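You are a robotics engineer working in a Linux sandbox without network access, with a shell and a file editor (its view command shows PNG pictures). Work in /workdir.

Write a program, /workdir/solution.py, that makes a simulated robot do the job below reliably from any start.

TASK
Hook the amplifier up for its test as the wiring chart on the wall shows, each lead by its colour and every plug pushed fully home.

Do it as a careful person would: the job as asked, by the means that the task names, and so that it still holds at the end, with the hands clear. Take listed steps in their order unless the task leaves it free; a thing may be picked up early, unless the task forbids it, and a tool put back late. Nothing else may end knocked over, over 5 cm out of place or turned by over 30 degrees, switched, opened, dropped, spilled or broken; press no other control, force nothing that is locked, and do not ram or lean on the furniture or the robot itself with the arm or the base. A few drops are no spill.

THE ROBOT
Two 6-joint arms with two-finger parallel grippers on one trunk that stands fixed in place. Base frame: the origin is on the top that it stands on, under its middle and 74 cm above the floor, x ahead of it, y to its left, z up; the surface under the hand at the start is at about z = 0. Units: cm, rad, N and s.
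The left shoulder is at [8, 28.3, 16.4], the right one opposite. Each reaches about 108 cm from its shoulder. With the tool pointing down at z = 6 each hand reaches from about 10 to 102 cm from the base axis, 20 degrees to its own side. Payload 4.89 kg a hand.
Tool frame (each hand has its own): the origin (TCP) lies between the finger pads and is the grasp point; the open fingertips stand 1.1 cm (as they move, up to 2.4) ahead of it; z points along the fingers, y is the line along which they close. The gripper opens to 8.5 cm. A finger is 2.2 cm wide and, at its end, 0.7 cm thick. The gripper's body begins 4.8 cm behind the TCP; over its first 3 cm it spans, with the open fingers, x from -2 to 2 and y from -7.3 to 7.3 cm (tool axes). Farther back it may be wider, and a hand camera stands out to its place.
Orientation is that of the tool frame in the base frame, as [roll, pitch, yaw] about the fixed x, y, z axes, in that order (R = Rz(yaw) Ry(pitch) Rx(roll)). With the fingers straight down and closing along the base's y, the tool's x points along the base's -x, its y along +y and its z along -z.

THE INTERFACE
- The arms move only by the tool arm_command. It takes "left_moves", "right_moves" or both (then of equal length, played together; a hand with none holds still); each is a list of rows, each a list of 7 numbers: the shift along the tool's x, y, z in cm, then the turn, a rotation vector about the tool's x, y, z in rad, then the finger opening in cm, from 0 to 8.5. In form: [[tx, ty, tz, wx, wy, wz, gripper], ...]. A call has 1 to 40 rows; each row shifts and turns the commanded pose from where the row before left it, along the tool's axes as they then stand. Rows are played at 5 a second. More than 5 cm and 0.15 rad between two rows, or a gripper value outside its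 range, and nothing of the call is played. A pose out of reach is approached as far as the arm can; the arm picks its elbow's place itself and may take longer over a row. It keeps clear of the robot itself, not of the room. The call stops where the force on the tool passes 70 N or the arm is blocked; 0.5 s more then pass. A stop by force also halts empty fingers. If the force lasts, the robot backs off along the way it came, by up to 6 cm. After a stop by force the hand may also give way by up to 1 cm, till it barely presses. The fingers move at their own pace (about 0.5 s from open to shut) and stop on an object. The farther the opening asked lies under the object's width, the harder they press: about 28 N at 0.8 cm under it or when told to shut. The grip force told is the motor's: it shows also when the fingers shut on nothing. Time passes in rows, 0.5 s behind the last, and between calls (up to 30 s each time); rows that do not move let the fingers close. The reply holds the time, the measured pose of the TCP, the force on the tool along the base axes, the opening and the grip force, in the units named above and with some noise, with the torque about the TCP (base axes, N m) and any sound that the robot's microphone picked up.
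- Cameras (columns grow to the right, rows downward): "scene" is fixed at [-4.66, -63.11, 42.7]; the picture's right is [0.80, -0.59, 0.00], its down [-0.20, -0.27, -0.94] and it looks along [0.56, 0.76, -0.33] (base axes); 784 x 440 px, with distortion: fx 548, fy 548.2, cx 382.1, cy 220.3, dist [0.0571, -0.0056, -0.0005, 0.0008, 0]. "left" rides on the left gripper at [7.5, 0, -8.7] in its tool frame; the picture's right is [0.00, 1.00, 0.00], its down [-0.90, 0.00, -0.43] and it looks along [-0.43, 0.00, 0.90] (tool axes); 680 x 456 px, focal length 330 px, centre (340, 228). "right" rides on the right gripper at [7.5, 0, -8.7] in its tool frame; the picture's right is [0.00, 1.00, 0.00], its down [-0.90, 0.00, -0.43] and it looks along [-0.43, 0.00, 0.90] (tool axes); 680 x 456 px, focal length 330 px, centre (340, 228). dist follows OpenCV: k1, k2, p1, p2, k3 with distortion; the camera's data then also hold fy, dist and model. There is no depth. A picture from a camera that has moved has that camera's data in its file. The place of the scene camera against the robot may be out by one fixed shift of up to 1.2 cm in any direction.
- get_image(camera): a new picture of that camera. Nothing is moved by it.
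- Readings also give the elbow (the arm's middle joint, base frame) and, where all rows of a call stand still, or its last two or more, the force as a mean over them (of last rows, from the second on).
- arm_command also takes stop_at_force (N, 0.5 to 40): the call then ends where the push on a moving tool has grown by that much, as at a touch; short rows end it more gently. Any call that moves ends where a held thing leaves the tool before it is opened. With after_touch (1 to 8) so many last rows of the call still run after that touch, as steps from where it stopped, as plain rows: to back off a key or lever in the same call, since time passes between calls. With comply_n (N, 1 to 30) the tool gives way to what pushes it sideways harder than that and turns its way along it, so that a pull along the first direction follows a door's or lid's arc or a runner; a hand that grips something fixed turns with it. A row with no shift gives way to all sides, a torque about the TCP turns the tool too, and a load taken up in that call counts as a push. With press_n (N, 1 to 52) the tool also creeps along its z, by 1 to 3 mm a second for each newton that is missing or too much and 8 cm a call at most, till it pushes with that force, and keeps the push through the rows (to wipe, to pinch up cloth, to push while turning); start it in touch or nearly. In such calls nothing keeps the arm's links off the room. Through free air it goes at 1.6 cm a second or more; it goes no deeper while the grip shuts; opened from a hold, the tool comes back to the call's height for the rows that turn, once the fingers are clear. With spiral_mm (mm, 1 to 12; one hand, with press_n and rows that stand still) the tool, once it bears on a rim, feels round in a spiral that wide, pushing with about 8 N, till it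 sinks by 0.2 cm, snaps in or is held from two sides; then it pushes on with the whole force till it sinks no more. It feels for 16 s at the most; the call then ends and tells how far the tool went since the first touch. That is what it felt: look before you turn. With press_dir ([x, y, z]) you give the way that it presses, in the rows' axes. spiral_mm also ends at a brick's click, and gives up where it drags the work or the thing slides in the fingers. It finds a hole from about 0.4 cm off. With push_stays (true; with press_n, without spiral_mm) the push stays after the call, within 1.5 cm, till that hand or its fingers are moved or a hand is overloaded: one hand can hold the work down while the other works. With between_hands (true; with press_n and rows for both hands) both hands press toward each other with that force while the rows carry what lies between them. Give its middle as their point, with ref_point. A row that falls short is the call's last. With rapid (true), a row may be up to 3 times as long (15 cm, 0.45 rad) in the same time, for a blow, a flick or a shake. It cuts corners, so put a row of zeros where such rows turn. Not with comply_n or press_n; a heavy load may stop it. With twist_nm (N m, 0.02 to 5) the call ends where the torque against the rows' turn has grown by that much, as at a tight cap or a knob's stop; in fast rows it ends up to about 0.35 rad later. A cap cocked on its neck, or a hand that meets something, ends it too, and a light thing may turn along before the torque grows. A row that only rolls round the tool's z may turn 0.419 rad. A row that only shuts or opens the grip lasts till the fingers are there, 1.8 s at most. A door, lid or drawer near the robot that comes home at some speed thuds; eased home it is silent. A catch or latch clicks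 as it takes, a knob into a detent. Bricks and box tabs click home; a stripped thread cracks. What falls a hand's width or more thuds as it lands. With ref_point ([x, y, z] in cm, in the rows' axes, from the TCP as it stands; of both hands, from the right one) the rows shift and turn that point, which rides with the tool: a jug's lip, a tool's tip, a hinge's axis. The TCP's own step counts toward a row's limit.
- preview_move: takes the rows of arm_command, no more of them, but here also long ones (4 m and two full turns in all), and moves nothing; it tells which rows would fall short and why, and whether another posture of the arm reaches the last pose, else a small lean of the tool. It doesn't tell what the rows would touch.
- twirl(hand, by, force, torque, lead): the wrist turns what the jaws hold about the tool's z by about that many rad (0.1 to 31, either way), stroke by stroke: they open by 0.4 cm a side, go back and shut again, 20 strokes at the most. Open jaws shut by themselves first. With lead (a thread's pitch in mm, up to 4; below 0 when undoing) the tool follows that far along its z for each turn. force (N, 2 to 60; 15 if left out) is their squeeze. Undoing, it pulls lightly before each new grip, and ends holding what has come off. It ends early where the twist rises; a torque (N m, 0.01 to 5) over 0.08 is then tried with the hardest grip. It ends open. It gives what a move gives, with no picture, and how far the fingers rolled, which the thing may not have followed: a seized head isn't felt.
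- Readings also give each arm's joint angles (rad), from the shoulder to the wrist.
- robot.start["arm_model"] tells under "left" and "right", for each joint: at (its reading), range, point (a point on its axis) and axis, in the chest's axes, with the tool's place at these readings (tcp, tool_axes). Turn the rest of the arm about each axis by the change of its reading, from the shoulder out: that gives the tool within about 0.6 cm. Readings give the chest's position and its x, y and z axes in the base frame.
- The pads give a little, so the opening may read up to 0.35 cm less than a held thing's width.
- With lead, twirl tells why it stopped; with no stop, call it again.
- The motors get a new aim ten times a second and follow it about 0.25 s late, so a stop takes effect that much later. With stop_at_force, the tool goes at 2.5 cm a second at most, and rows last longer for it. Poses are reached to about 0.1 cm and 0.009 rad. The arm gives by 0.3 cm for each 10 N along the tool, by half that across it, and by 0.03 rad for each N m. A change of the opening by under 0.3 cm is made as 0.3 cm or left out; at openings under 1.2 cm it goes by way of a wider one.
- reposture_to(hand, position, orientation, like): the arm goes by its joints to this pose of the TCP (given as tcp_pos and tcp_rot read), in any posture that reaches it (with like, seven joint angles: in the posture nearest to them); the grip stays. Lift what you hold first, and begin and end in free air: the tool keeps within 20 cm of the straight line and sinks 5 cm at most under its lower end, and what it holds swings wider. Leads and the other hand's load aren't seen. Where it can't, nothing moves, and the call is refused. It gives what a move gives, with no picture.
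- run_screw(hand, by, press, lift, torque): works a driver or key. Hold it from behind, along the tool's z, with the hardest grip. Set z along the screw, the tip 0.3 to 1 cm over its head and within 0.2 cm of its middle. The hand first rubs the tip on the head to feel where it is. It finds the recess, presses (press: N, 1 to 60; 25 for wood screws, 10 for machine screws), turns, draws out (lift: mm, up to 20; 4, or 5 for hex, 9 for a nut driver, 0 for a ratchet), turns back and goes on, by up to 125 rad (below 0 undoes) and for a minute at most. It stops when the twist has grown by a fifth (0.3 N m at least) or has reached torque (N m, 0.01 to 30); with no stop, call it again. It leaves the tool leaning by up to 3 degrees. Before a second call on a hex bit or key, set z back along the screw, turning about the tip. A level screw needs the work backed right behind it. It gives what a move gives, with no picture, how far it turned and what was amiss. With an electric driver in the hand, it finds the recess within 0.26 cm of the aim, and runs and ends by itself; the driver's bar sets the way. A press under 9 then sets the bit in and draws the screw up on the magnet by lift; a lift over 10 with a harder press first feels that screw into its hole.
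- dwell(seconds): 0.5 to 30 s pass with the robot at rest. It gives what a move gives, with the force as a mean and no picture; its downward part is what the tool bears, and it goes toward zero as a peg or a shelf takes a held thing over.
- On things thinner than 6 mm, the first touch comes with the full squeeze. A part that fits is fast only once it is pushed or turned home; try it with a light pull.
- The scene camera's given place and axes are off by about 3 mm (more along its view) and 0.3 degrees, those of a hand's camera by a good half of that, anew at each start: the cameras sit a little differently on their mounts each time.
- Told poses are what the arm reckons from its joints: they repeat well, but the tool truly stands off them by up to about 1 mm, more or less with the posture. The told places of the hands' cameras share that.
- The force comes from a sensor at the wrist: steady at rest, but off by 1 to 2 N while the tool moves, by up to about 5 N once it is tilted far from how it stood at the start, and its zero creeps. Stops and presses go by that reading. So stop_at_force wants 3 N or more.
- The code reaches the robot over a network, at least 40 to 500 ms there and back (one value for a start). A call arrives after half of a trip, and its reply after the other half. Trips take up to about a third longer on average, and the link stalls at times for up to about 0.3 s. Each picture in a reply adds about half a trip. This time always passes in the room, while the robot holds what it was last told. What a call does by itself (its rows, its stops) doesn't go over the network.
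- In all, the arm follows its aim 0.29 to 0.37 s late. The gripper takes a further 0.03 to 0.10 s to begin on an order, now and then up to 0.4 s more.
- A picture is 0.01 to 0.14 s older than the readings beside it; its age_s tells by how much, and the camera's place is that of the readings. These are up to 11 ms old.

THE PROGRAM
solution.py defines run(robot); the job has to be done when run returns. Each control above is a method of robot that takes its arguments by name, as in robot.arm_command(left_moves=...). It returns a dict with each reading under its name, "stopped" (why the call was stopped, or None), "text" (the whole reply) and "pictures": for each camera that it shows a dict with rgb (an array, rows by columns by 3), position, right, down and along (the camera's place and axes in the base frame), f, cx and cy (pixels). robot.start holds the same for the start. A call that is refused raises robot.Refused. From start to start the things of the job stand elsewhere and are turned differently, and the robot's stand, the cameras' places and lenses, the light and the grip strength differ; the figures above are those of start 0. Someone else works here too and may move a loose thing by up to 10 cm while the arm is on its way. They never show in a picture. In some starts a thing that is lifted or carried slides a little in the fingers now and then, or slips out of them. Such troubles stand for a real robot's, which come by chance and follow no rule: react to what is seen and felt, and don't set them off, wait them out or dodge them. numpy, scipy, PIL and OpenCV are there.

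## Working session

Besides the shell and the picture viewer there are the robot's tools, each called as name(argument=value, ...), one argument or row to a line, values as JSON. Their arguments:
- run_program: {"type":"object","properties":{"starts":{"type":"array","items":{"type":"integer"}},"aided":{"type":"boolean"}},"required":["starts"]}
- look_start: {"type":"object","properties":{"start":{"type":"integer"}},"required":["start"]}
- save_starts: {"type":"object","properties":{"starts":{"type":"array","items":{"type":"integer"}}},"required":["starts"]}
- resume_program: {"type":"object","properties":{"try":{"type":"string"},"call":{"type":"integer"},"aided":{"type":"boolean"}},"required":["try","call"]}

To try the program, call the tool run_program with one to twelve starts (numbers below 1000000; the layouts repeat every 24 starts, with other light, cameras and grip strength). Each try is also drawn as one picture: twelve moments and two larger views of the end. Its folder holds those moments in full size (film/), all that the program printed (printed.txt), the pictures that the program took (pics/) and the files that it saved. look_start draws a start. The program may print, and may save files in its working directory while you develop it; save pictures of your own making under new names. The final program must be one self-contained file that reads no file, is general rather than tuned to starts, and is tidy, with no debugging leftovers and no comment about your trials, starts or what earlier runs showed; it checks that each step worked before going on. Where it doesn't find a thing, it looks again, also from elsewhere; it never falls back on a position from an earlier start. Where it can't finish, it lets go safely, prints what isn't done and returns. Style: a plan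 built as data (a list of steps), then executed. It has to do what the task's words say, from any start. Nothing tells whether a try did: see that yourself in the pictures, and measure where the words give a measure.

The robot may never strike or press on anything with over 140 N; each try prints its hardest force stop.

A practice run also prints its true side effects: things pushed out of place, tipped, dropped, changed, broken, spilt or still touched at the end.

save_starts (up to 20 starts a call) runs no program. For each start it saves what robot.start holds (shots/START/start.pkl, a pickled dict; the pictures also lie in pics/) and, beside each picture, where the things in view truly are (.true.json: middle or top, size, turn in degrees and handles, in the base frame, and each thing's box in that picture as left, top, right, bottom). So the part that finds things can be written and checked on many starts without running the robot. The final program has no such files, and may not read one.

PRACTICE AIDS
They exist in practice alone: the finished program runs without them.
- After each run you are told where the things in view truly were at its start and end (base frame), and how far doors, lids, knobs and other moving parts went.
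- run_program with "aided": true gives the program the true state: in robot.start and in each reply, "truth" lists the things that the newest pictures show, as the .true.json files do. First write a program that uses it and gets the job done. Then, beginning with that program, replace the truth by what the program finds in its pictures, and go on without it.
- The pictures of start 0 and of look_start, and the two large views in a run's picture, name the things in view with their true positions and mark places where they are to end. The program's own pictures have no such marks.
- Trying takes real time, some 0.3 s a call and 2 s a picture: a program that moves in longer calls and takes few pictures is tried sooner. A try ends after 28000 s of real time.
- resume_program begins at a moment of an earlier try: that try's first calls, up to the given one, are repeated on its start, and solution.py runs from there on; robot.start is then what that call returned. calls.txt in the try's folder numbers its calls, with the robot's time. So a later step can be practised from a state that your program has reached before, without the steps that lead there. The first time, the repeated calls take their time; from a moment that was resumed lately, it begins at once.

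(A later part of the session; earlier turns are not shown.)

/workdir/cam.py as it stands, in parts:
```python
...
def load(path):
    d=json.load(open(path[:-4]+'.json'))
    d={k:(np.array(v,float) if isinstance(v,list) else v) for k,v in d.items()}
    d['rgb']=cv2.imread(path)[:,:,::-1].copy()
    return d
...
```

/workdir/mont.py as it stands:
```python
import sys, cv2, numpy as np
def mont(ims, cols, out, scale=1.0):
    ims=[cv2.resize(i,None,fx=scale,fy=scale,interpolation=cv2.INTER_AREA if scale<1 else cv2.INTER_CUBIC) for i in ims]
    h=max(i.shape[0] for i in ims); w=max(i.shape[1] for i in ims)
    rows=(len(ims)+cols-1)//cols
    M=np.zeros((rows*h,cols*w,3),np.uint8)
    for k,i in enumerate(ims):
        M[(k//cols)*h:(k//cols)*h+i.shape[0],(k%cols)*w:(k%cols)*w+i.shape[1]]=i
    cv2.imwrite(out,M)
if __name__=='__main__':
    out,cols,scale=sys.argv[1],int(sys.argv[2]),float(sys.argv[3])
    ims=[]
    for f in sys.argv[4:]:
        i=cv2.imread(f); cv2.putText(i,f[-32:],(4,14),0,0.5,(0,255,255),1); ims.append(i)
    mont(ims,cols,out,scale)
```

View /workdir/v/a.png

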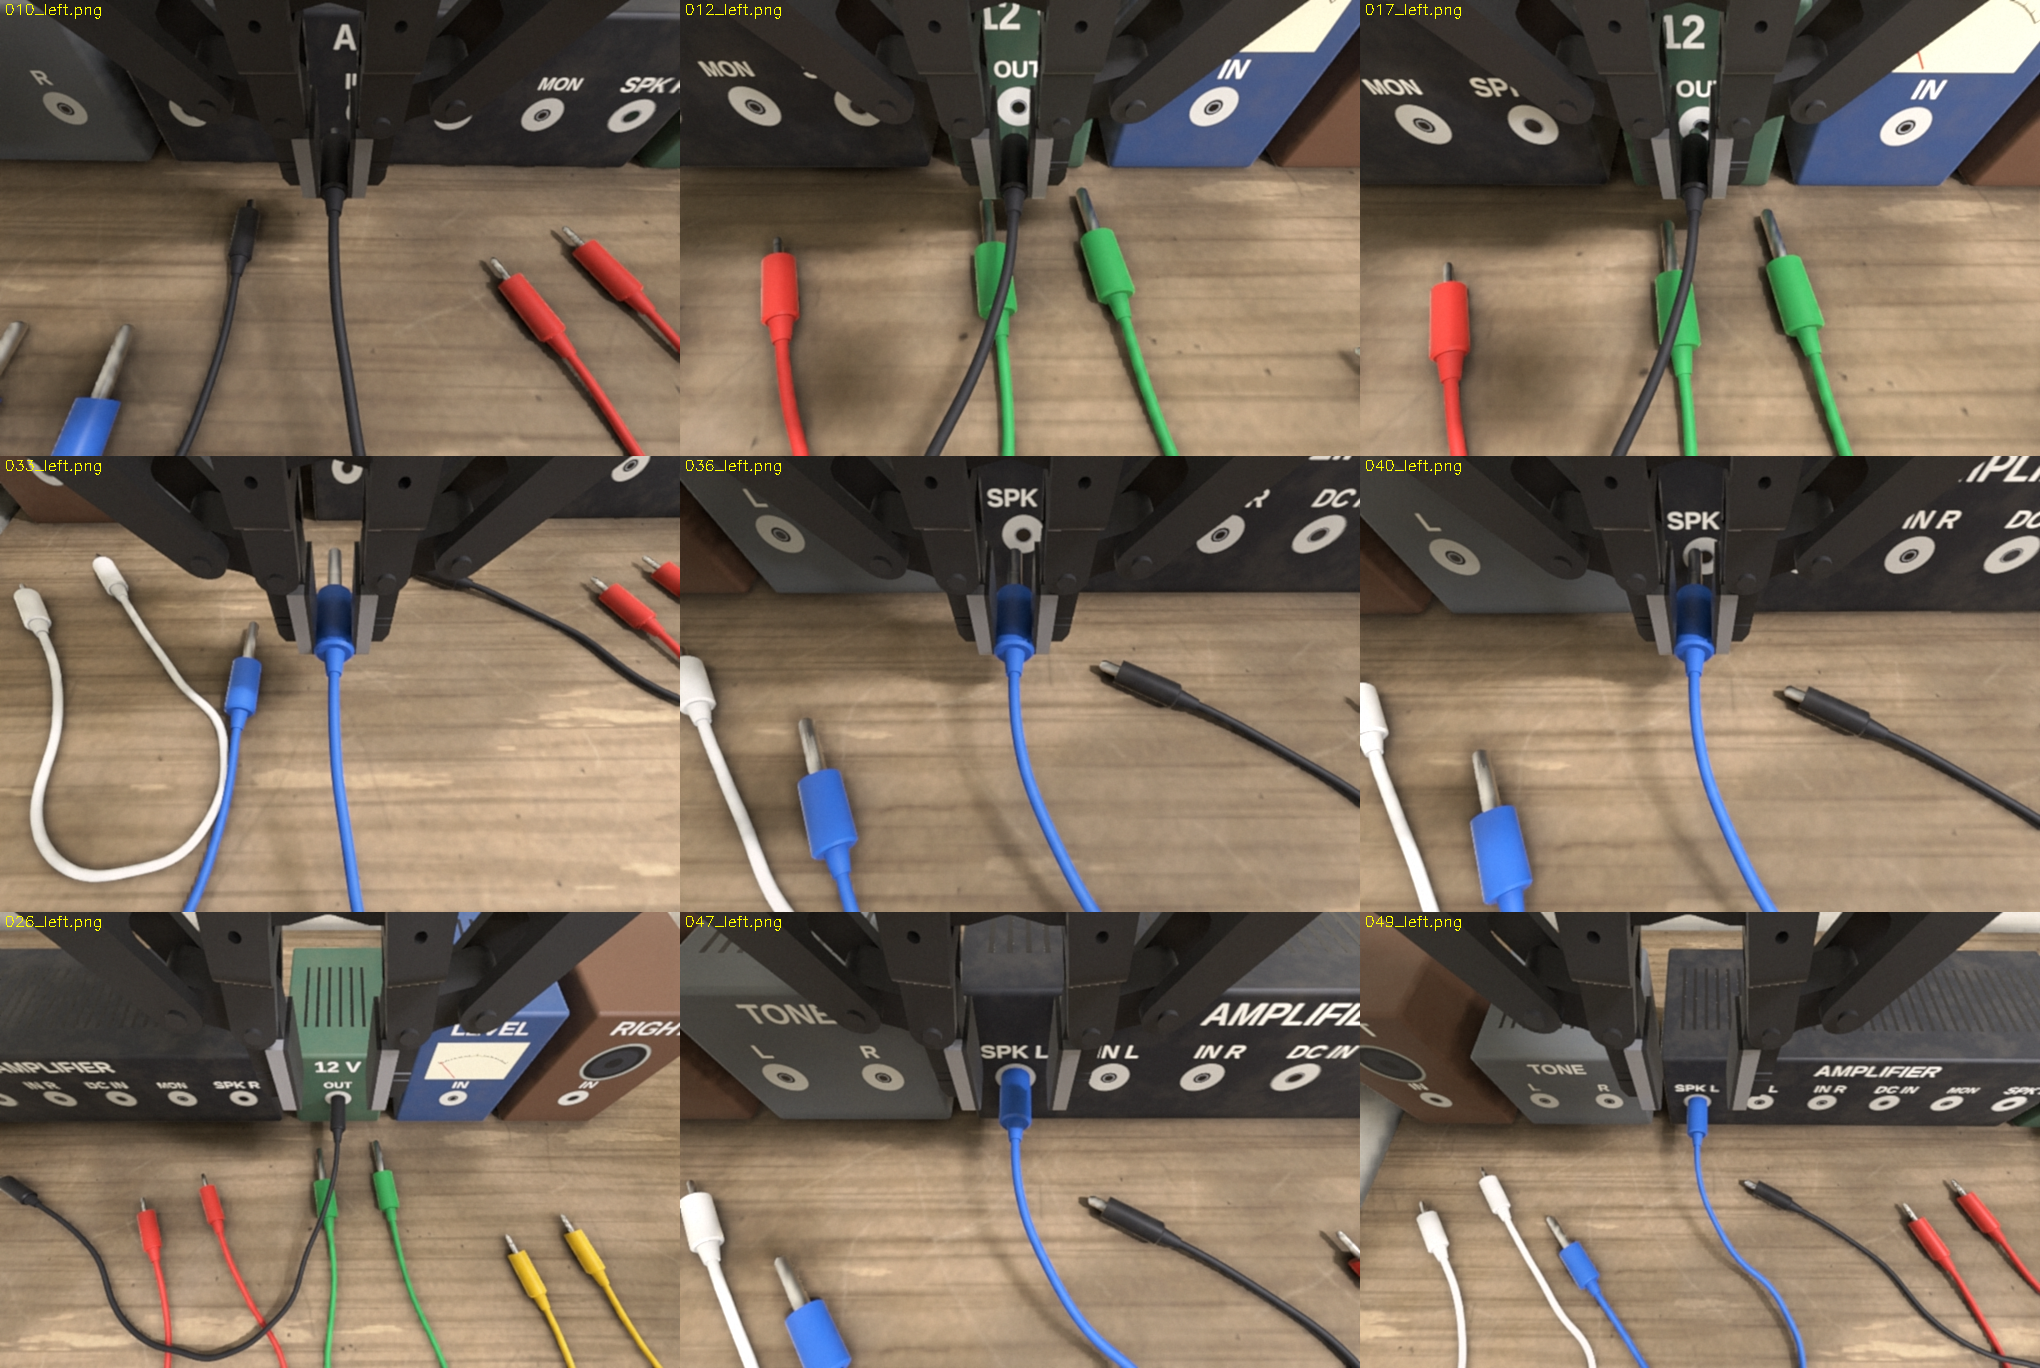

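```bash
cd /workdir; mkdir -p src; cat > src/a_head.py <<'E'
"""Hook the amplifier up as the wiring chart shows.

The left hand does the work and the right one is parked. A hand pose is the array
[x, y, z, heading, tilt, roll] (cm, rad): with all angles zero the fingers point down and
close along y; heading turns about the vertical, tilt swings the fingertips ahead along the
heading and roll swings them to its left.
"""
import itertools
from dataclasses import dataclass

import cv2
import numpy as np
from scipy import ndimage
from scipy.optimize import least_squares
from scipy.spatial.transform import Rotation

# Plugs (cm): radius of the body and length of the pin, by the colour of the lead.
PLUGS = {"blue": (0.75, 2.9), "green": (0.75, 2.9), "black": (0.6, 0.9),
         "white": (0.6, 1.3), "red": (0.6, 1.3), "yellow": (0.6, 1.3)}
BODY, SLEEVE = 2.9, 1.0

# Sockets from left to right, on the chart as on the bench, with the height of their housings.
SOCKETS = [("LEFT IN", 12.8), ("TONE L", 9.4), ("TONE R", 9.4), ("SPK L", 9.4), ("IN L", 9.4),
           ("IN R", 9.4), ("DC IN", 9.4), ("MON", 9.4), ("SPK R", 9.4), ("12 V OUT", 9.4),
           ("LEVEL IN", 12.8), ("RIGHT IN", 12.8)]
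RING_RADII = (0.42, 1.03)
RING_HEIGHT = 4.0       # first guess; the survey measures it
ROW_LENGTH = 82.0       # the housings stand within this of the side wall
BACK_WALL = 27.0        # behind the housings' fronts

# The robot.
DOWN = np.diag([-1.0, 1.0, -1.0])
CAMERA_AT = np.array([7.5, 0.0, -8.7])
CAMERA_AXES = np.array([[0.0, -0.903, -0.43], [1.0, 0.0, 0.0], [0.0, -0.43, 0.903]])
FREE_ROWS = 252         # picture rows that the fingers never cover
PARKED = np.array([32.0, -50.0, 42.0, 0.0, 0.0, 0.0])
TRAVEL_HEIGHT = 6.0     # fingertips stay over this, clear of seated plugs and their cords


class Setback(Exception):
    """A step did not work out; the hand is free and the step may be tried again."""


# ---------------------------------------------------------------- geometry

def tool_axes(pose):
    """Rotation matrices of one or many poses."""
    pose = np.asarray(pose, float)
    angles = np.stack([pose[..., 3], pose[..., 5], -pose[..., 4]], -1).reshape(-1, 3)
    turn = Rotation.from_euler("ZXY", angles).as_matrix() @ DOWN
    return turn.reshape(pose.shape[:-1] + (3, 3))


def poses_with(point_in_tool, at, angles):
    """Poses with these angles that bring a point of the tool to a place."""
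    poses = np.concatenate([np.zeros_like(angles, float), angles], -1)
    poses[..., :3] = at - np.einsum("...ij,...j->...i", tool_axes(poses), point_in_tool)
    return poses


def shifted(pose, shift):
    moved = np.array(pose, float)
    moved[..., :3] += shift
    return moved


def level(heading):
    """Level unit vectors along the headings."""
    heading = np.asarray(heading, float)
    return np.stack([np.cos(heading), np.sin(heading), np.zeros_like(heading)], -1)


def wrapped(angle):
    return (angle + np.pi) % (2 * np.pi) - np.pi


def grid(*axes):
    """All combinations of the axes' values, one in each row."""
    return np.stack(np.meshgrid(*axes, indexing="ij"), -1).reshape(-1, len(axes)).astype(float)


def plane(xs, ys, zs):
    """Points of a plane, as rows by columns by 3; one of the three is a single number."""
    return np.stack(np.meshgrid(xs, ys, zs, indexing="ij"), -1).squeeze()


def fingertip(opening):
    """How far the fingertips stand ahead of the TCP."""
    return np.sqrt(5.75 ** 2 - (opening / 2 - 0.57) ** 2) - 3.3


def hand_outline(opening):
    """Points on the outside of the gripper and its camera, in the tool frame."""
    half, tip = opening / 2, fingertip(opening)
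    knuckle = 6.4 + 0.07 * opening
    side = [(x, y, tip - back) for back in (0.0, 0.9, 1.8, 2.7, 3.6) for x in (-1.1, 0.0, 1.1)
            for y in (half, half + 0.75 + 0.22 * back)]
    side += [(x, y, z) for x in (-1.0, 1.0) for y, z in (
        (half + 1.0, tip - 4.2), (half + 3.0, tip - 4.6), (half + 3.3, tip - 5.5),
        ((half + 3.3 + knuckle) / 2, -4.8), (knuckle, -6.2), (knuckle, -7.5), (5.5, -9.5))
        for x in (x * (2.0 if y < 4.5 else 1.6),)]
    side += [(x, 1.4, z) for x in (-2.0, 2.0) for z in (-3.5, -5.0, -6.5, -8.0)]
    side += [(4.0 * np.cos(a), 4.0 * np.sin(a), z) for a in np.linspace(0, np.pi, 5)
             for z in (-9.8, -12.0, -15.0)]
    side += [(x, 2.2, z) for x in (-3.5, -5.7) for z in (-8.4, -10.3, -12.3)]
    side += [(x, 1.6, z) for x, z in ((6.5, -9.3), (8.8, -8.2), (10.0, -10.8), (7.5, -12.0))]
    side = np.array(side)
    return np.vstack([side, side * [1, -1, 1]])


class Room:
    """What the left arm has to keep clear of: bench, walls, housings, seated plugs, itself."""

    def __init__(self, start):
        joints = np.array(start["arm_model"]["left"]["point"]) + start["chest position"]
        self.shoulder = joints[0]
        self.upper_offset = np.linalg.norm(joints[1] - joints[0])
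        self.wall = self.face = None
        self.sockets = None     # their centres, once surveyed
        self.seated = {}        # socket index -> colour

    def arm(self, poses):
        """Balls (centres, radii) of the arm's root and of its outer links; and what is in reach."""
        upper, fore, across, wrist_link, hand_link = 42.5, 39.2, 12.7, 10.0, 24.2
        along = tool_axes(poses)[:, :, 2]
        wrist3 = poses[:, :3] - hand_link * along
        out = wrist3 - self.shoulder
        span = np.hypot(out[:, 0], out[:, 1])
        pan = np.arctan2(out[:, 1], out[:, 0]) + np.arcsin(np.minimum(1, (across + 0.7) / span))
        ahead, right, up = level(pan), level(pan - np.pi / 2), np.array([0.0, 0.0, 1.0])
        link = np.cross(right, along)
        bend = np.linalg.norm(link, axis=1)
        link /= bend[:, None]
        wrist2 = wrist3 - wrist_link * link
        wrist1 = wrist2 - across * right
        far, high = np.sum((wrist1 - self.shoulder) * ahead, 1), wrist1[:, 2] - self.shoulder[2]
        reach = np.hypot(far, high)
        opening = np.clip((upper ** 2 + reach ** 2 - fore ** 2) / (2 * upper * reach), -1, 1)
        rise = (np.arctan2(high, far) + np.arccos(opening))[:, None]
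        raised = upper * (np.cos(rise) * ahead + np.sin(rise) * up)
        elbow = self.shoulder + 0.7 * right + raised
        root = [(self.shoulder + 0 * right + up * z, r) for z, r in ((-12, 7.5), (-6, 6.2), (2, 6.2))]
        root += [(self.shoulder + right * s, 6.2) for s in (5, 10, 16)]
        root += [(self.shoulder + right * self.upper_offset + raised * s, 5.3)
                 for s in (0.1, 0.2, 0.3, 0.4, 0.5, 0.6)]
        outer = [(wrist1 + right * s, 4.7 if s < 0 else 4.2) for s in (-2.5, 2, 7, 12)]
        outer += [(wrist2 + link * s, 4.2) for s in (-2, 2, 6, 10)]
        outer += [(wrist3 + along * s, 4.2) for s in (-2, 3, 8)]
        able = ((span > across + 4) & (bend > 0.4) & (reach > 14.5) & (reach < upper + fore - 2)
                & (rise[:, 0] < np.radians(175)) & (np.abs(poses[:, 3] - pan) < np.radians(160)))
        return [(np.stack([c for c, _ in balls], 1), np.array([r for _, r in balls]))
                for balls in (root, outer, [(elbow, 5.6)])] + [able]

    def distance(self, points):
        """How far points are from the walls, the housings and the seated plugs."""
        x, y, z = np.moveaxis(points, -1, 0)
        gap = np.minimum(self.wall - y, self.face + BACK_WALL - x)
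        if self.sockets is None:
            return np.minimum(gap, np.maximum(self.face - x, z - max(h for _, h in SOCKETS)))
        for index, (centre, (_, height)) in enumerate(zip(self.sockets, SOCKETS)):
            aside = np.abs(y - centre[1])
            gap = np.minimum(gap, np.maximum(np.maximum(centre[0] - x, z - height), aside - 5.0))
            if index in self.seated:
                before = np.maximum(centre[0] - BODY - SLEEVE - x, 0)
                radius = PLUGS[self.seated[index]][0]
                gap = np.minimum(gap, np.sqrt(before ** 2 + aside ** 2 + (z - centre[2]) ** 2) - radius)
        return gap

    def margin(self, poses, opening, floor=-0.5):
        """Room to spare at each pose, in cm; below zero the pose must not be taken."""
        poses = np.atleast_2d(poses)
        (root, root_r), (outer, outer_r), (elbow, elbow_r), able = self.arm(poses)
        hand = poses[:, None, :3] + hand_outline(opening) @ tool_axes(poses).transpose(0, 2, 1)
        own = np.linalg.norm(outer[:, :, None] - root[:, None], axis=-1) - outer_r[:, None] - root_r
        own_hand = np.linalg.norm(hand[:, ::3, None] - root[:, None], axis=-1) - root_r
        spare = np.min([(self.distance(outer) - outer_r).min(1) - 0.6,
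                        (self.distance(elbow) - elbow_r).min(1) - 1.0,
                        self.distance(hand).min(1) - 0.2,
                        hand[..., 2].min(1) - floor,
                        own.min((1, 2)) - 1.5,
                        own_hand.min((1, 2)) - 2.5], 0)
        return np.where(able, spare, -10.0)

    def line_margin(self, starts, ends, opening, floor=-0.5, samples=12):
        """The least margin along straight ways between poses."""
        starts, ends = np.broadcast_arrays(np.atleast_2d(starts), np.atleast_2d(ends))
        share = np.linspace(0, 1, samples + 1)[1:, None, None]
        way = (starts + share * (ends - starts)).reshape(-1, 6)
        return self.margin(way, opening, floor).reshape(samples, -1).min(0)

    def route(self, start, goal, opening):
        """Poses to pass through from start to goal, straight or by a detour."""
        lowest = [(p[:3] + hand_outline(opening) @ tool_axes(p).T)[:, 2].min() for p in (start, goal)]
        floor = min(TRAVEL_HEIGHT, *lowest) - 0.5
        need = min(0.0, self.margin(start, opening)[0] - 0.1)
        if self.line_margin(start, goal, opening, floor, 24)[0] >= need:
            return [goal]
        draw = np.random.default_rng(0)
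        for size in (0.5, 1.0, 1.5, 2.5, 4.0):
            detour = (draw.normal(size=(120, 6)) * [2.5, 2.5, 2, 0.15, 0.1, 0.1] + [1, -2, 1.5, 0, 0, 0]) * size
            share = draw.uniform(0.05, 0.95, (120, 1))
            vias = start + share * (goal - start) + detour
            vias = vias[np.argsort(np.linalg.norm(detour * [1, 1, 1, 8, 15, 15], axis=1))]
            for via in vias[self.margin(vias, opening, floor) > 0.3]:
                if self.line_margin([start, via], [via, goal], opening, floor, 18).min() >= need:
                    return [via, goal]
        raise Setback("no clear way for the arm")


# ---------------------------------------------------------------- moving

class Hand:
    """One arm with its gripper, moved along straight lines between poses."""

    def __init__(self, robot, name):
        self.robot, self.name = robot, name
        self.pose, self.grip = np.zeros(6), 8.5
        self.note(robot.start)

    def note(self, reply):
        turn = Rotation.from_euler("xyz", reply[self.name + "_tcp_rot"]).as_matrix()
        heading, roll, pitch = Rotation.from_matrix(turn @ DOWN).as_euler("ZXY")
        heading = self.pose[3] + wrapped(heading - self.pose[3])
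        self.pose = np.array([*reply[self.name + "_tcp_pos"], heading, -pitch, roll])
        self.opening = reply[self.name + "_opening"]
        return reply

    def play(self, rows, **options):
        return self.note(self.robot.arm_command(**{self.name + "_moves": rows}, **options))

    def move(self, goal, step=4.0, settle=0, **options):
        """Go straight to a pose, at most step cm a row; then stand for settle rows."""
        change = goal - self.pose
        count = int(np.ceil(max(np.linalg.norm(change[:3]) / step, np.linalg.norm(change[3:]) / 0.11, 1)))
        way = self.pose + np.linspace(0, 1, count + 1)[:, None] * change
        axes = tool_axes(way)
        shifts = np.einsum("nji,nj->ni", axes[:-1], np.diff(way[:, :3], axis=0))
        turns = Rotation.from_matrix(axes[:-1].transpose(0, 2, 1) @ axes[1:]).as_rotvec()
        rows = np.vstack([np.hstack([shifts, turns]), np.zeros((settle, 6))])
        rows = [row + [float(self.grip)] for row in rows.tolist()]
        for first in range(0, len(rows), 40):
            self.pose[3] = way[min(first + 20, count), 3]
            reply = self.play(rows[first:first + 40], **options)
            if reply["stopped"]:
                break
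        return reply

    def stand(self, rows=1, **options):
        return self.play([[0.0] * 6 + [float(self.grip)]] * rows, **options)

    def set_grip(self, opening):
        self.grip = opening
        return self.stand()

    def is_at(self, goal):
        error = np.abs(self.pose - goal)
        return error[:3].max() < 0.4 and error[3:].max() < 0.04


E
cat > src/b_see.py <<'E'
# ---------------------------------------------------------------- seeing

class View:
    """A hand camera's picture, with the camera's place corrected by the mount's shift and turn."""

    def __init__(self, picture, mount):
        self.picture = picture
        self.rgb = picture["rgb"]
        told = np.column_stack([picture["right"], picture["down"], picture["along"]])
        self.eye = np.asarray(picture["position"]) + told @ mount[:3]
        self.axes = told @ Rotation.from_rotvec(mount[3:]).as_matrix()
        self.centre = np.array([picture["cx"], picture["cy"]]) - 0.5

    def pixels(self, points):
        seen = (points - self.eye) @ self.axes
        return self.centre + self.picture["f"] * seen[..., :2] / np.maximum(seen[..., 2:], 0.1)

    def sees(self, points):
        u, v = np.moveaxis(self.pixels(points), -1, 0)
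        return (u > 1) & (u < self.rgb.shape[1] - 2) & (v > 1) & (v < FREE_ROWS)

    def colours(self, points):
        """The picture's colours at a rows by columns array of points."""
        where = self.pixels(points).astype(np.float32)
        return cv2.remap(self.rgb.astype(np.float32), where, None, cv2.INTER_LINEAR,
                         borderMode=cv2.BORDER_REPLICATE)


def tones(colours, ground):
    """Brightness, red over green and green over blue, as log ratios to the ground's colour."""
    red, green, blue = np.moveaxis(np.log(colours + 4) - np.log(ground + 4), -1, 0)
    return (red + green + blue) / 3, red - green, green - blue


def ramp(value, low, high):
    return np.clip((value - low) / (high - low), 0, 1)


def woodiness(red, yellow):
    return ramp(np.hypot(red, yellow), 0.17, 0.09)


def bench_ends(view, axis):
    """Where the bare bench ends, ahead of the camera (axis 0) or to its left (axis 1)."""
    step = 0.1
    xs = view.eye[0] + np.arange(-4, 5 if axis else 32, step)
    ys = view.eye[1] + np.arange(-12, 36 if axis else 4, step)
    points = plane(xs, ys, 0.0)
    colours, seen = cv2.GaussianBlur(view.colours(points), (0, 0), 1.5), view.sees(points)
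    near = np.linalg.norm(points[..., :2] - view.eye[:2], axis=-1) < 8
    _, red, yellow = tones(colours, np.median(colours[near & seen], 0))
    wood = (woodiness(red, yellow) * seen).sum(1 - axis) / np.maximum(seen.sum(1 - axis), 1)
    sums = np.cumsum(wood - 0.45)
    last = int(np.argmax(sums))
    return (xs, ys)[axis][last] if sums[last] > 10 and last < len(sums) - 20 else None


def find_rings(view, face, wall):
    """Centres of the sockets' light rings in a view, as points on the plane x = face."""
    step = 0.06
    ys, zs = np.arange(wall - ROW_LENGTH - 10, wall, step), np.arange(0.5, 7.5, step)
    points = plane(face, ys, zs)
    radius = np.hypot(*np.mgrid[-21:22, -21:22]) * step
    ring = (radius > RING_RADII[0]) & (radius < RING_RADII[1])
    ring = cv2.GaussianBlur(ring.astype(np.float32), (0, 0), 1.5)
    match = cv2.matchTemplate(view.colours(points).mean(-1), ring, cv2.TM_CCOEFF_NORMED)
    whole = ndimage.minimum_filter(view.sees(points), 43)[21:-21, 21:-21]
    peaks = (match == ndimage.maximum_filter(match, 41)) & (match > 0.72) & whole
    centres = []
    for i, j in np.argwhere(peaks[1:-1, 1:-1]) + 1:
        fine = [0.5 * (a - c) / (a - 2 * b + c) for a, b, c in (match[i - 1:i + 2, j], match[i, j - 1:j + 2])]
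        centres.append([face, ys[i + 21] + fine[0] * step, zs[j + 21] + fine[1] * step])
    return np.array(centres).reshape(-1, 3)


def fit_sockets(views, face, wall):
    """The sockets' centres and the camera's mount, from several views of the rings; or None."""
    sightings = []
    for index, view in enumerate(views):
        rings = find_rings(view, face, wall)
        if len(rings) >= 2:
            rings = rings[np.abs(rings[:, 2] - np.median(rings[:, 2])) < 0.6]
            sightings += [(ring[1], index, *view.pixels(ring)) for ring in rings]
    if not sightings:
        return None
    sightings = np.array(sorted(sightings, reverse=True))
    groups = np.split(sightings, np.flatnonzero(-np.diff(sightings[:, 0]) > 1.8) + 1)
    groups = [group for group in groups if len(group) >= 2]
    if len(groups) != len(SOCKETS):
        return None
    socket = np.concatenate([np.full(len(group), i) for i, group in enumerate(groups)])
    sightings = np.vstack(groups)

    def centres(values):
        x, slant, z, ys = values[6], values[7], values[8], values[9:]
        return np.column_stack([x + slant * (ys - ys.mean()), ys, np.full(len(ys), z)])

    def misses(values):
        where = centres(values)[socket]
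        out = [values[:3] / 0.4, values[3:6] / 0.008]
        for index, view in enumerate(views):
            mine = sightings[:, 1] == index
            out.append((View(view.picture, values[:6]).pixels(where[mine]) - sightings[mine, 2:]).ravel())
        return np.concatenate(out)

    guess = np.concatenate([np.zeros(6), [face, 0.0, RING_HEIGHT], [group[:, 0].mean() for group in groups]])
    fit = least_squares(misses, guess, loss="soft_l1", x_scale="jac")
    if np.median(np.abs(fit.fun)) > 1.0:
        return None
    return centres(fit.x), fit.x[:6]


def chart_lines(view, x, middle):
    """The colour of the line that leaves each socket of the chart, from left to right; or None."""
    step = 0.1
    points = plane(x, np.arange(middle + 45, middle - 45, -step), np.arange(50, 15, -step))
    colours, seen = view.colours(points).transpose(1, 0, 2), view.sees(points).T
    paper = np.stack([ndimage.grey_closing(colours[..., c], (1, 21)) for c in range(3)], -1)
    shade = np.log(colours.mean(-1) + 4) - np.log(np.percentile(colours.mean(-1)[seen], 70) + 4)
    boxes = ndimage.binary_opening((shade < -0.35) & seen, np.ones((7, 13)))
    widths = boxes.sum(1)
    if widths.max() < 20 / step:
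        return None
    band = np.flatnonzero(widths > 0.4 * widths.max())
    columns = np.flatnonzero(boxes[band].any(0))
    inside = slice(columns[0], columns[-1])
    votes = []
    for row in range(band[-1], band[-1] + int(5 / step)):
        strip = np.s_[row:row + 5, inside]
        light, red, yellow = tones(colours[strip].mean(0), paper[strip].mean(0))
        ink = np.maximum(-light, 0) + np.hypot(red, yellow)
        labels, count = ndimage.label(ndimage.binary_closing(ink > 0.07, np.ones(6)))
        names = []
        for (line,) in ndimage.find_objects(labels):
            at = line.start + int(np.argmax(ink[line]))
            names.append(ink_name(light[at], red[at], yellow[at]))
        if sorted(names) == sorted(2 * list(PLUGS)):
            votes.append(tuple(names))
    best = max(set(votes), key=votes.count, default=None)
    return best if votes.count(best) >= 3 else None


def ink_name(light, red, yellow):
    """The name of a line's colour on white paper."""
    if np.hypot(red, yellow) < 0.15 + 0.1 * abs(light):
        return "black" if light < -0.55 else "white"
    hues = {"red": 0, "yellow": 80, "green": 160, "blue": 230}
    return min(hues, key=lambda name: abs(wrapped(np.arctan2(yellow, red) - np.radians(hues[name]))))


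E
cat > /tmp/exp.py <<'E'
def run(robot):
    import pickle
    right, hand = Hand(robot,'right'), Hand(robot,'left')
    right.move(PARKED)
    room=Room(robot.start); v=View(robot.start['pictures']['left'],np.zeros(6))
    room.face, room.wall = bench_ends(v,0), bench_ends(v,1)
    print(room.face, room.wall)
    hand.move(np.array([42,25,18,0,0,0.]))
    rng=np.random.default_rng(1); out=[]
    while len(out)<500:
        g=np.array([rng.uniform(10,46),rng.uniform(-25,56),rng.uniform(2.6,25),rng.uniform(-2,2),rng.uniform(-.5,.6),rng.uniform(-.4,.6)])
        room.wall=200; room.face=200
        m=room.margin(g,2.0)[0]
        if m>6 and rng.random()<0.9 or m<-4 and rng.random()<0.8: continue
        rows=[]
        hand.play=lambda r,**k:(rows.extend(r),{'stopped':None})[1]
        p=hand.pose.copy(); hand.move(g); hand.pose=p
        if len(rows)>40: continue
        r=robot.preview_move(left_moves=rows)
        out.append((p,g,len(rows),r['text']))
    pickle.dump(out,open('prev.pkl','wb'))
E
cat src/a_head.py src/b_see.py /tmp/exp.py > solution.py; python - <<'E'
from solution import *
import pickle
for s in range(24):
    d=pickle.load(open(f'shots/{s}/start.pkl','rb'))
    v=View(d['pictures']['left'],np.zeros(6)); r=Room(d); r.face=bench_ends(v,0); r.wall=bench_ends(v,1)
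    print(s,r.face,r.wall,d['left_tcp_pos'], r.margin(np.array([*d['left_tcp_pos'],0,0,0]),8.5) if r.face and r.wall else None)
E
```

```text
0 47.73000000000002 54.149999999999885 [44.59, 34.14, 27.85] [1.13610267]
1 47.69000000000001 64.3899999999999 [40.35, 50.61, 37.7] [2.15486816]
2 47.80000000000002 59.08999999999989 [38.85, 40.43, 33.44] [2.83019155]
3 47.410000000000025 54.2999999999999 [30.9, 36.09, 33.39] [1.59313762]
4 47.74000000000002 59.48999999999991 [33.52, 45.0, 36.02] [2.53273977]
5 44.33000000000001 None [41.75, 37.48, 30.01] None
6 47.50000000000003 59.32999999999991 [32.21, 45.94, 33.24] [2.54954518]
7 47.630000000000024 68.90999999999988 [38.99, 51.03, 29.59] [6.87114883]
8 47.770000000000024 54.3599999999999 [40.16, 39.16, 37.3] [-1.40573986]
9 42.48000000000001 64.15999999999991 [40.64, 51.6, 32.72] [1.24877574]
10 51.21000000000002 59.18999999999989 [39.16, 40.18, 33.63] [3.01791732]
11 47.74000000000002 59.1699999999999 [40.21, 44.56, 28.54] [0.3817101]
12 42.49000000000002 54.1699999999999 [30.08, 36.69, 33.55] [1.44653288]
13 42.47000000000001 64.08999999999992 [38.08, 52.35, 37.64] [1.61434669]
14 47.270000000000024 53.67999999999989 [32.74, 34.48, 29.81] [1.3767487]
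15 42.390000000000015 53.93999999999989 [33.45, 33.63, 31.18] [1.97620611]
16 47.49000000000002 59.0999999999999 [36.05, 43.01, 36.38] [2.18123671]
17 47.62000000000001 59.339999999999904 [45.73, 44.31, 34.56] [-0.35172439]
18 47.560000000000024 59.119999999999905 [34.9, 43.95, 38.06] [2.11623587]
19 48.70000000000002 59.19999999999988 [41.02, 38.27, 37.2] [3.84667746]
20 42.50000000000002 54.19999999999989 [31.62, 35.4, 32.5] [1.63980616]
21 47.890000000000015 54.05999999999988 [44.47, 34.27, 34.58] [0.96192139]
22 42.310000000000024 59.14999999999991 [30.61, 47.06, 36.7] [2.7500621]
23 47.74000000000002 58.959999999999894 [36.67, 42.46, 29.67] [2.13890901]
```

```bash
cd /workdir; python - <<'E'
from solution import *
import pickle
from mont import mont
ims=[]
for s in (5,10,19,0):
    d=pickle.load(open(f'shots/{s}/start.pkl','rb'))
    v=View(d['pictures']['left'],np.zeros(6))
    pts=plane(v.eye[0]+np.arange(25,-5,-0.1),v.eye[1]+np.arange(30,-15,-0.1),0.0)
    c=cv2.GaussianBlur(v.colours(pts),(0,0),1.5); near=np.linalg.norm(pts[...,:2]-v.eye[:2],axis=-1)<8
    g=np.median(c[near&v.sees(pts)],0); l,r,y=tones(c,g); print(s,g)
    ims+= [c[:,:,::-1].clip(0,255).astype('u1'), *[cv2.cvtColor((128+a*400).clip(0,255).astype('u1'),cv2.COLOR_GRAY2BGR) for a in (r,y)], cv2.cvtColor((woodiness(r,y)*255).astype('u1'),cv2.COLOR_GRAY2BGR)]
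mont(ims,4,'v/a.png')
E
```

```text
5 [115.32118  101.416145  85.94823 ]
10 [101.00876  82.19242  62.42939]
19 [99.19448 85.04899 69.19153]
0 [117.67296   99.015854  79.30042 ]
```

View /workdir/v/a.png

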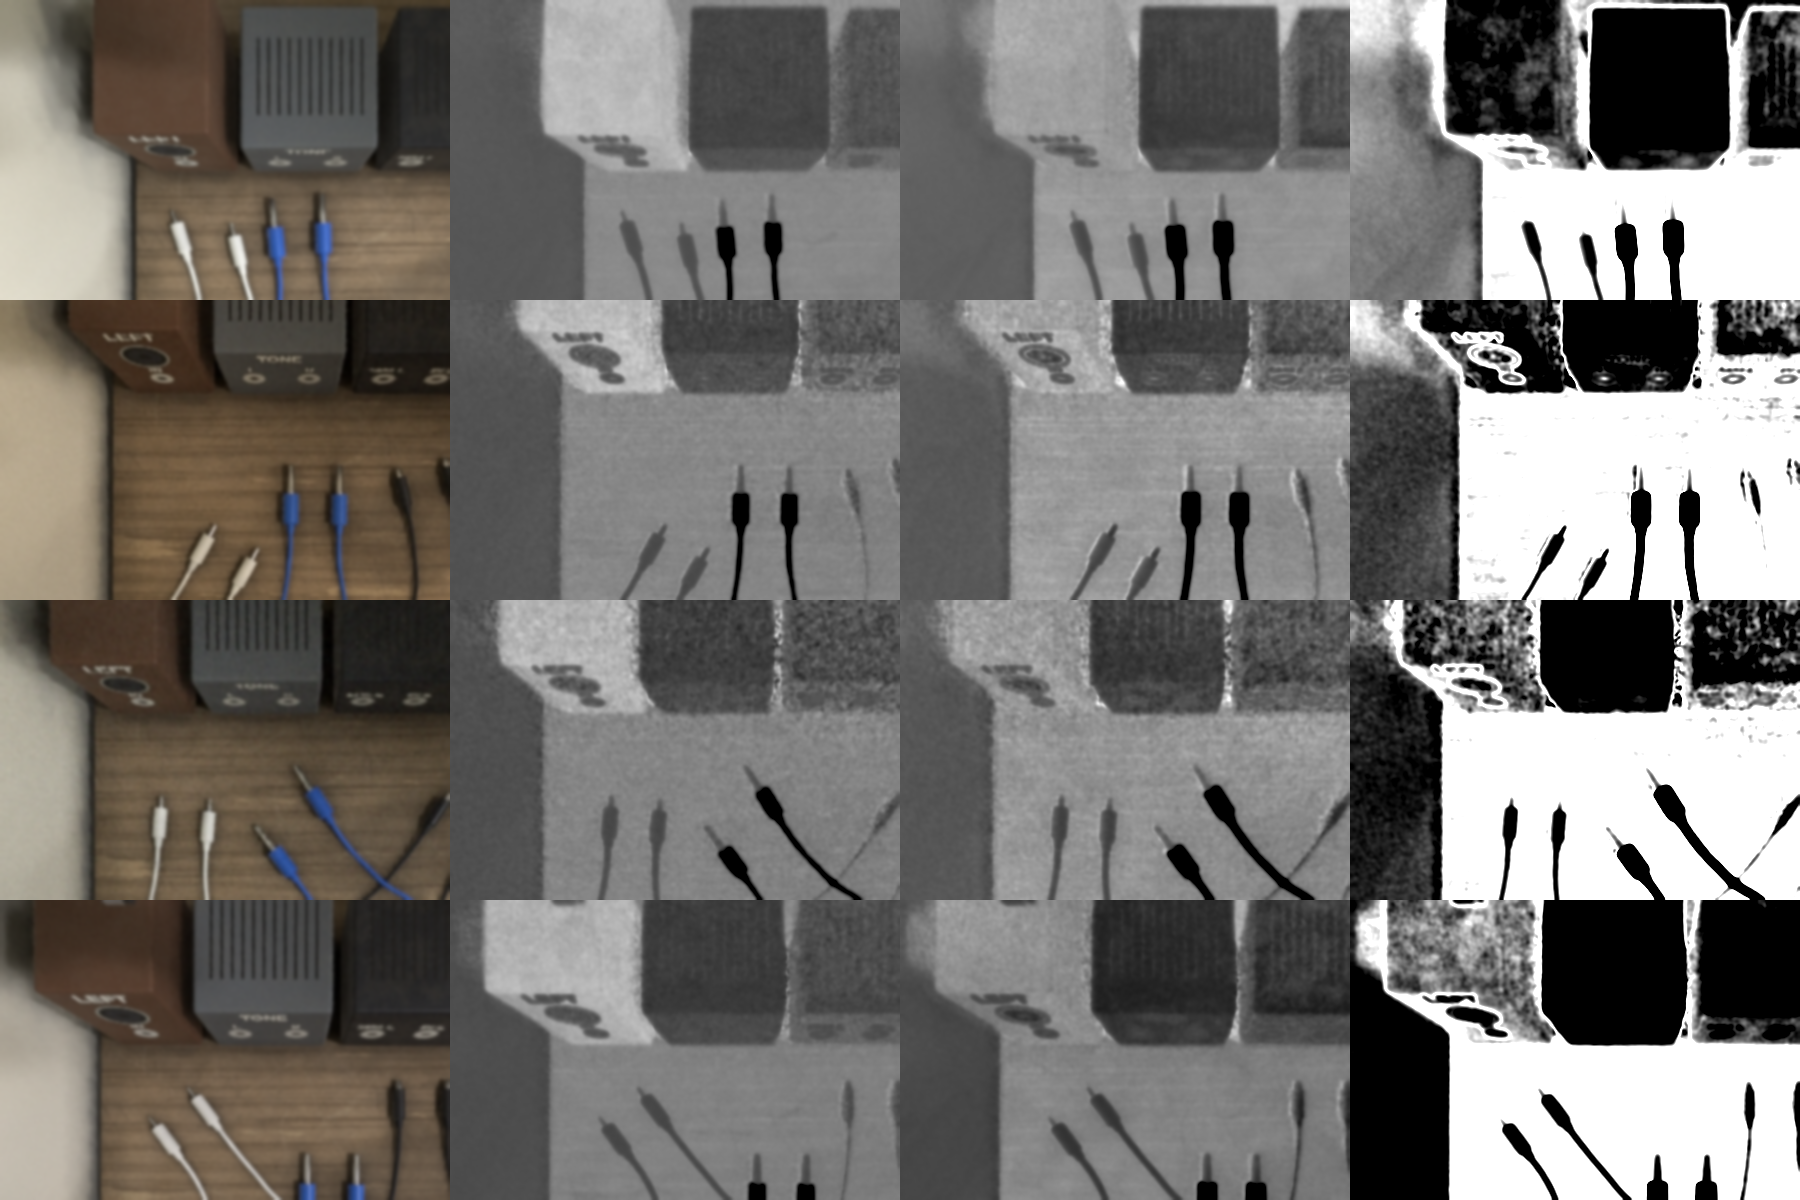

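```bash
cd /workdir; python - <<'E'
s=open('src/b_see.py').read()
a=s.index('def woodiness'); b=s.index('def find_rings')
s=s[:a]+'''def bench_ends(view, axis):
    """Where the bare bench ends, ahead of the camera (axis 0) or to its left (axis 1); or None."""
    step = 0.1
    xs = view.eye[0] + np.arange(-4, 3 if axis else 32, step)
    ys = view.eye[1] + np.arange(-12, 36 if axis else 6, step)
    points = plane(xs, ys, 0.0)
    colours = cv2.GaussianBlur(view.colours(points), (0, 0), 1.5)
    near = view.sees(points) & (np.linalg.norm(points[..., :2] - view.eye[:2], axis=-1) < 8)
    light, red, yellow = tones(colours, np.median(colours[near], 0))
    strange = np.median(np.hypot(red, yellow) + 0.1 * ramp(light, -0.6, -1.0), 1 - axis)
    beyond = ndimage.binary_opening(ndimage.median_filter(strange, 31) > 0.075, np.ones(30))
    places = (xs, ys)[axis]
    ends = places[beyond & (places > view.eye[axis])]
    return ends[0] if len(ends) else None


'''+s[b:]
open('src/b_see.py','w').write(s)
E
cat src/a_head.py src/b_see.py /tmp/exp.py > solution.py; python - <<'E'
from solution import *
import pickle
for s in range(24):
    d=pickle.load(open(f'shots/{s}/start.pkl','rb'))
    v=View(d['pictures']['left'],np.zeros(6)); r=Room(d); r.face=bench_ends(v,0); r.wall=bench_ends(v,1)
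    print(s,round(r.face,1),round(r.wall,1),end=' | ')
E
```

```text
0 47.5 54.1 | 1 47.6 64.1 | 2 47.4 59.0 | 3 47.6 54.2 | 4 47.6 59.4 | 5 42.2 42.9 | 6 47.4 59.0 | 7 47.5 68.8 | 8 47.7 54.2 | 9 42.4 64.0 | 10 43.5 59.1 | 11 47.6 59.1 | 12 42.3 54.1 | 13 42.4 63.8 | 14 47.5 53.6 | 15 42.2 53.8 | 16 47.4 58.9 | 17 47.5 59.1 | 18 47.5 58.9 | 19 46.9 59.1 | 20 42.2 54.1 | 21 47.3 54.1 | 22 42.2 59.0 | 23 47.6 58.9 | 
```

run_program(
  starts=[7],
)

```text
start 7: the program ran to its end; ended at 189 s after 502 calls; force stops 0; side effects: none; picture: runs/006_start7/film.png
truly, at the start (base frame, cm): blue patch lead middle [28.8, 55.3, 0.8]; blue plug middle [40.6, 52.0, 0.8], turned 62.0 degrees; blue plug middle [38.3, 47.8, 0.8], turned 62.0 degrees; white patch lead middle [19.3, 56.8, 0.3]; white plug middle [30.3, 59.6, 0.6], turned 92.0 degrees; white plug middle [30.5, 54.8, 0.6], turned 92.0 degrees; red patch lead middle [28.9, 23.2, 0.3]; red plug middle [39.2, 28.2, 0.6], turned 104.0 degrees; red plug middle [40.3, 23.5, 0.6], turned 104.0 degrees; black patch lead middle [29.3, 39.6, 0.3]; black plug middle [40.5, 39.7, 0.6], turned 78.0 degrees; black plug middle [39.5, 35.0, 0.6], turned 78.0 degrees; yellow patch lead middle [18.3, 4.4, 0.4]; yellow plug middle [29.6, 4.2, 0.6], turned 78.0 degrees; yellow plug middle [28.7, -0.4, 0.6], turned 76.0 degrees; green patch lead middle [26.8, 8.8, 0.3]
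truly, at the end (base frame, cm): blue patch lead middle [28.8, 55.3, 0.8]; blue plug middle [40.6, 52.0, 0.8], turned 62.0 degrees; blue plug middle [38.3, 47.8, 0.8], turned 62.0 degrees; white patch lead middle [19.3, 56.8, 0.3]; white plug middle [30.3, 59.6, 0.6], turned 92.0 degrees; white plug middle [30.5, 54.8, 0.6], turned 92.0 degrees; red patch lead middle [28.9, 23.2, 0.3]; red plug middle [39.2, 28.2, 0.6], turned 104.0 degrees; red plug middle [40.3, 23.5, 0.6], turned 104.0 degrees; black patch lead middle [29.3, 39.6, 0.3]; black plug middle [40.5, 39.7, 0.6], turned 78.0 degrees; black plug middle [39.5, 35.0, 0.6], turned 78.0 degrees; green patch lead middle [26.8, 8.8, 0.3]; green plug middle [37.8, 14.2, 0.8], turned 104.0 degrees; green plug middle [39.0, 9.5, 0.8], turned 105.0 degrees; supply leaflet middle [65.0, -57.5, 22.1], turned -90.0 degrees
47.530000000000015 68.80999999999989
```

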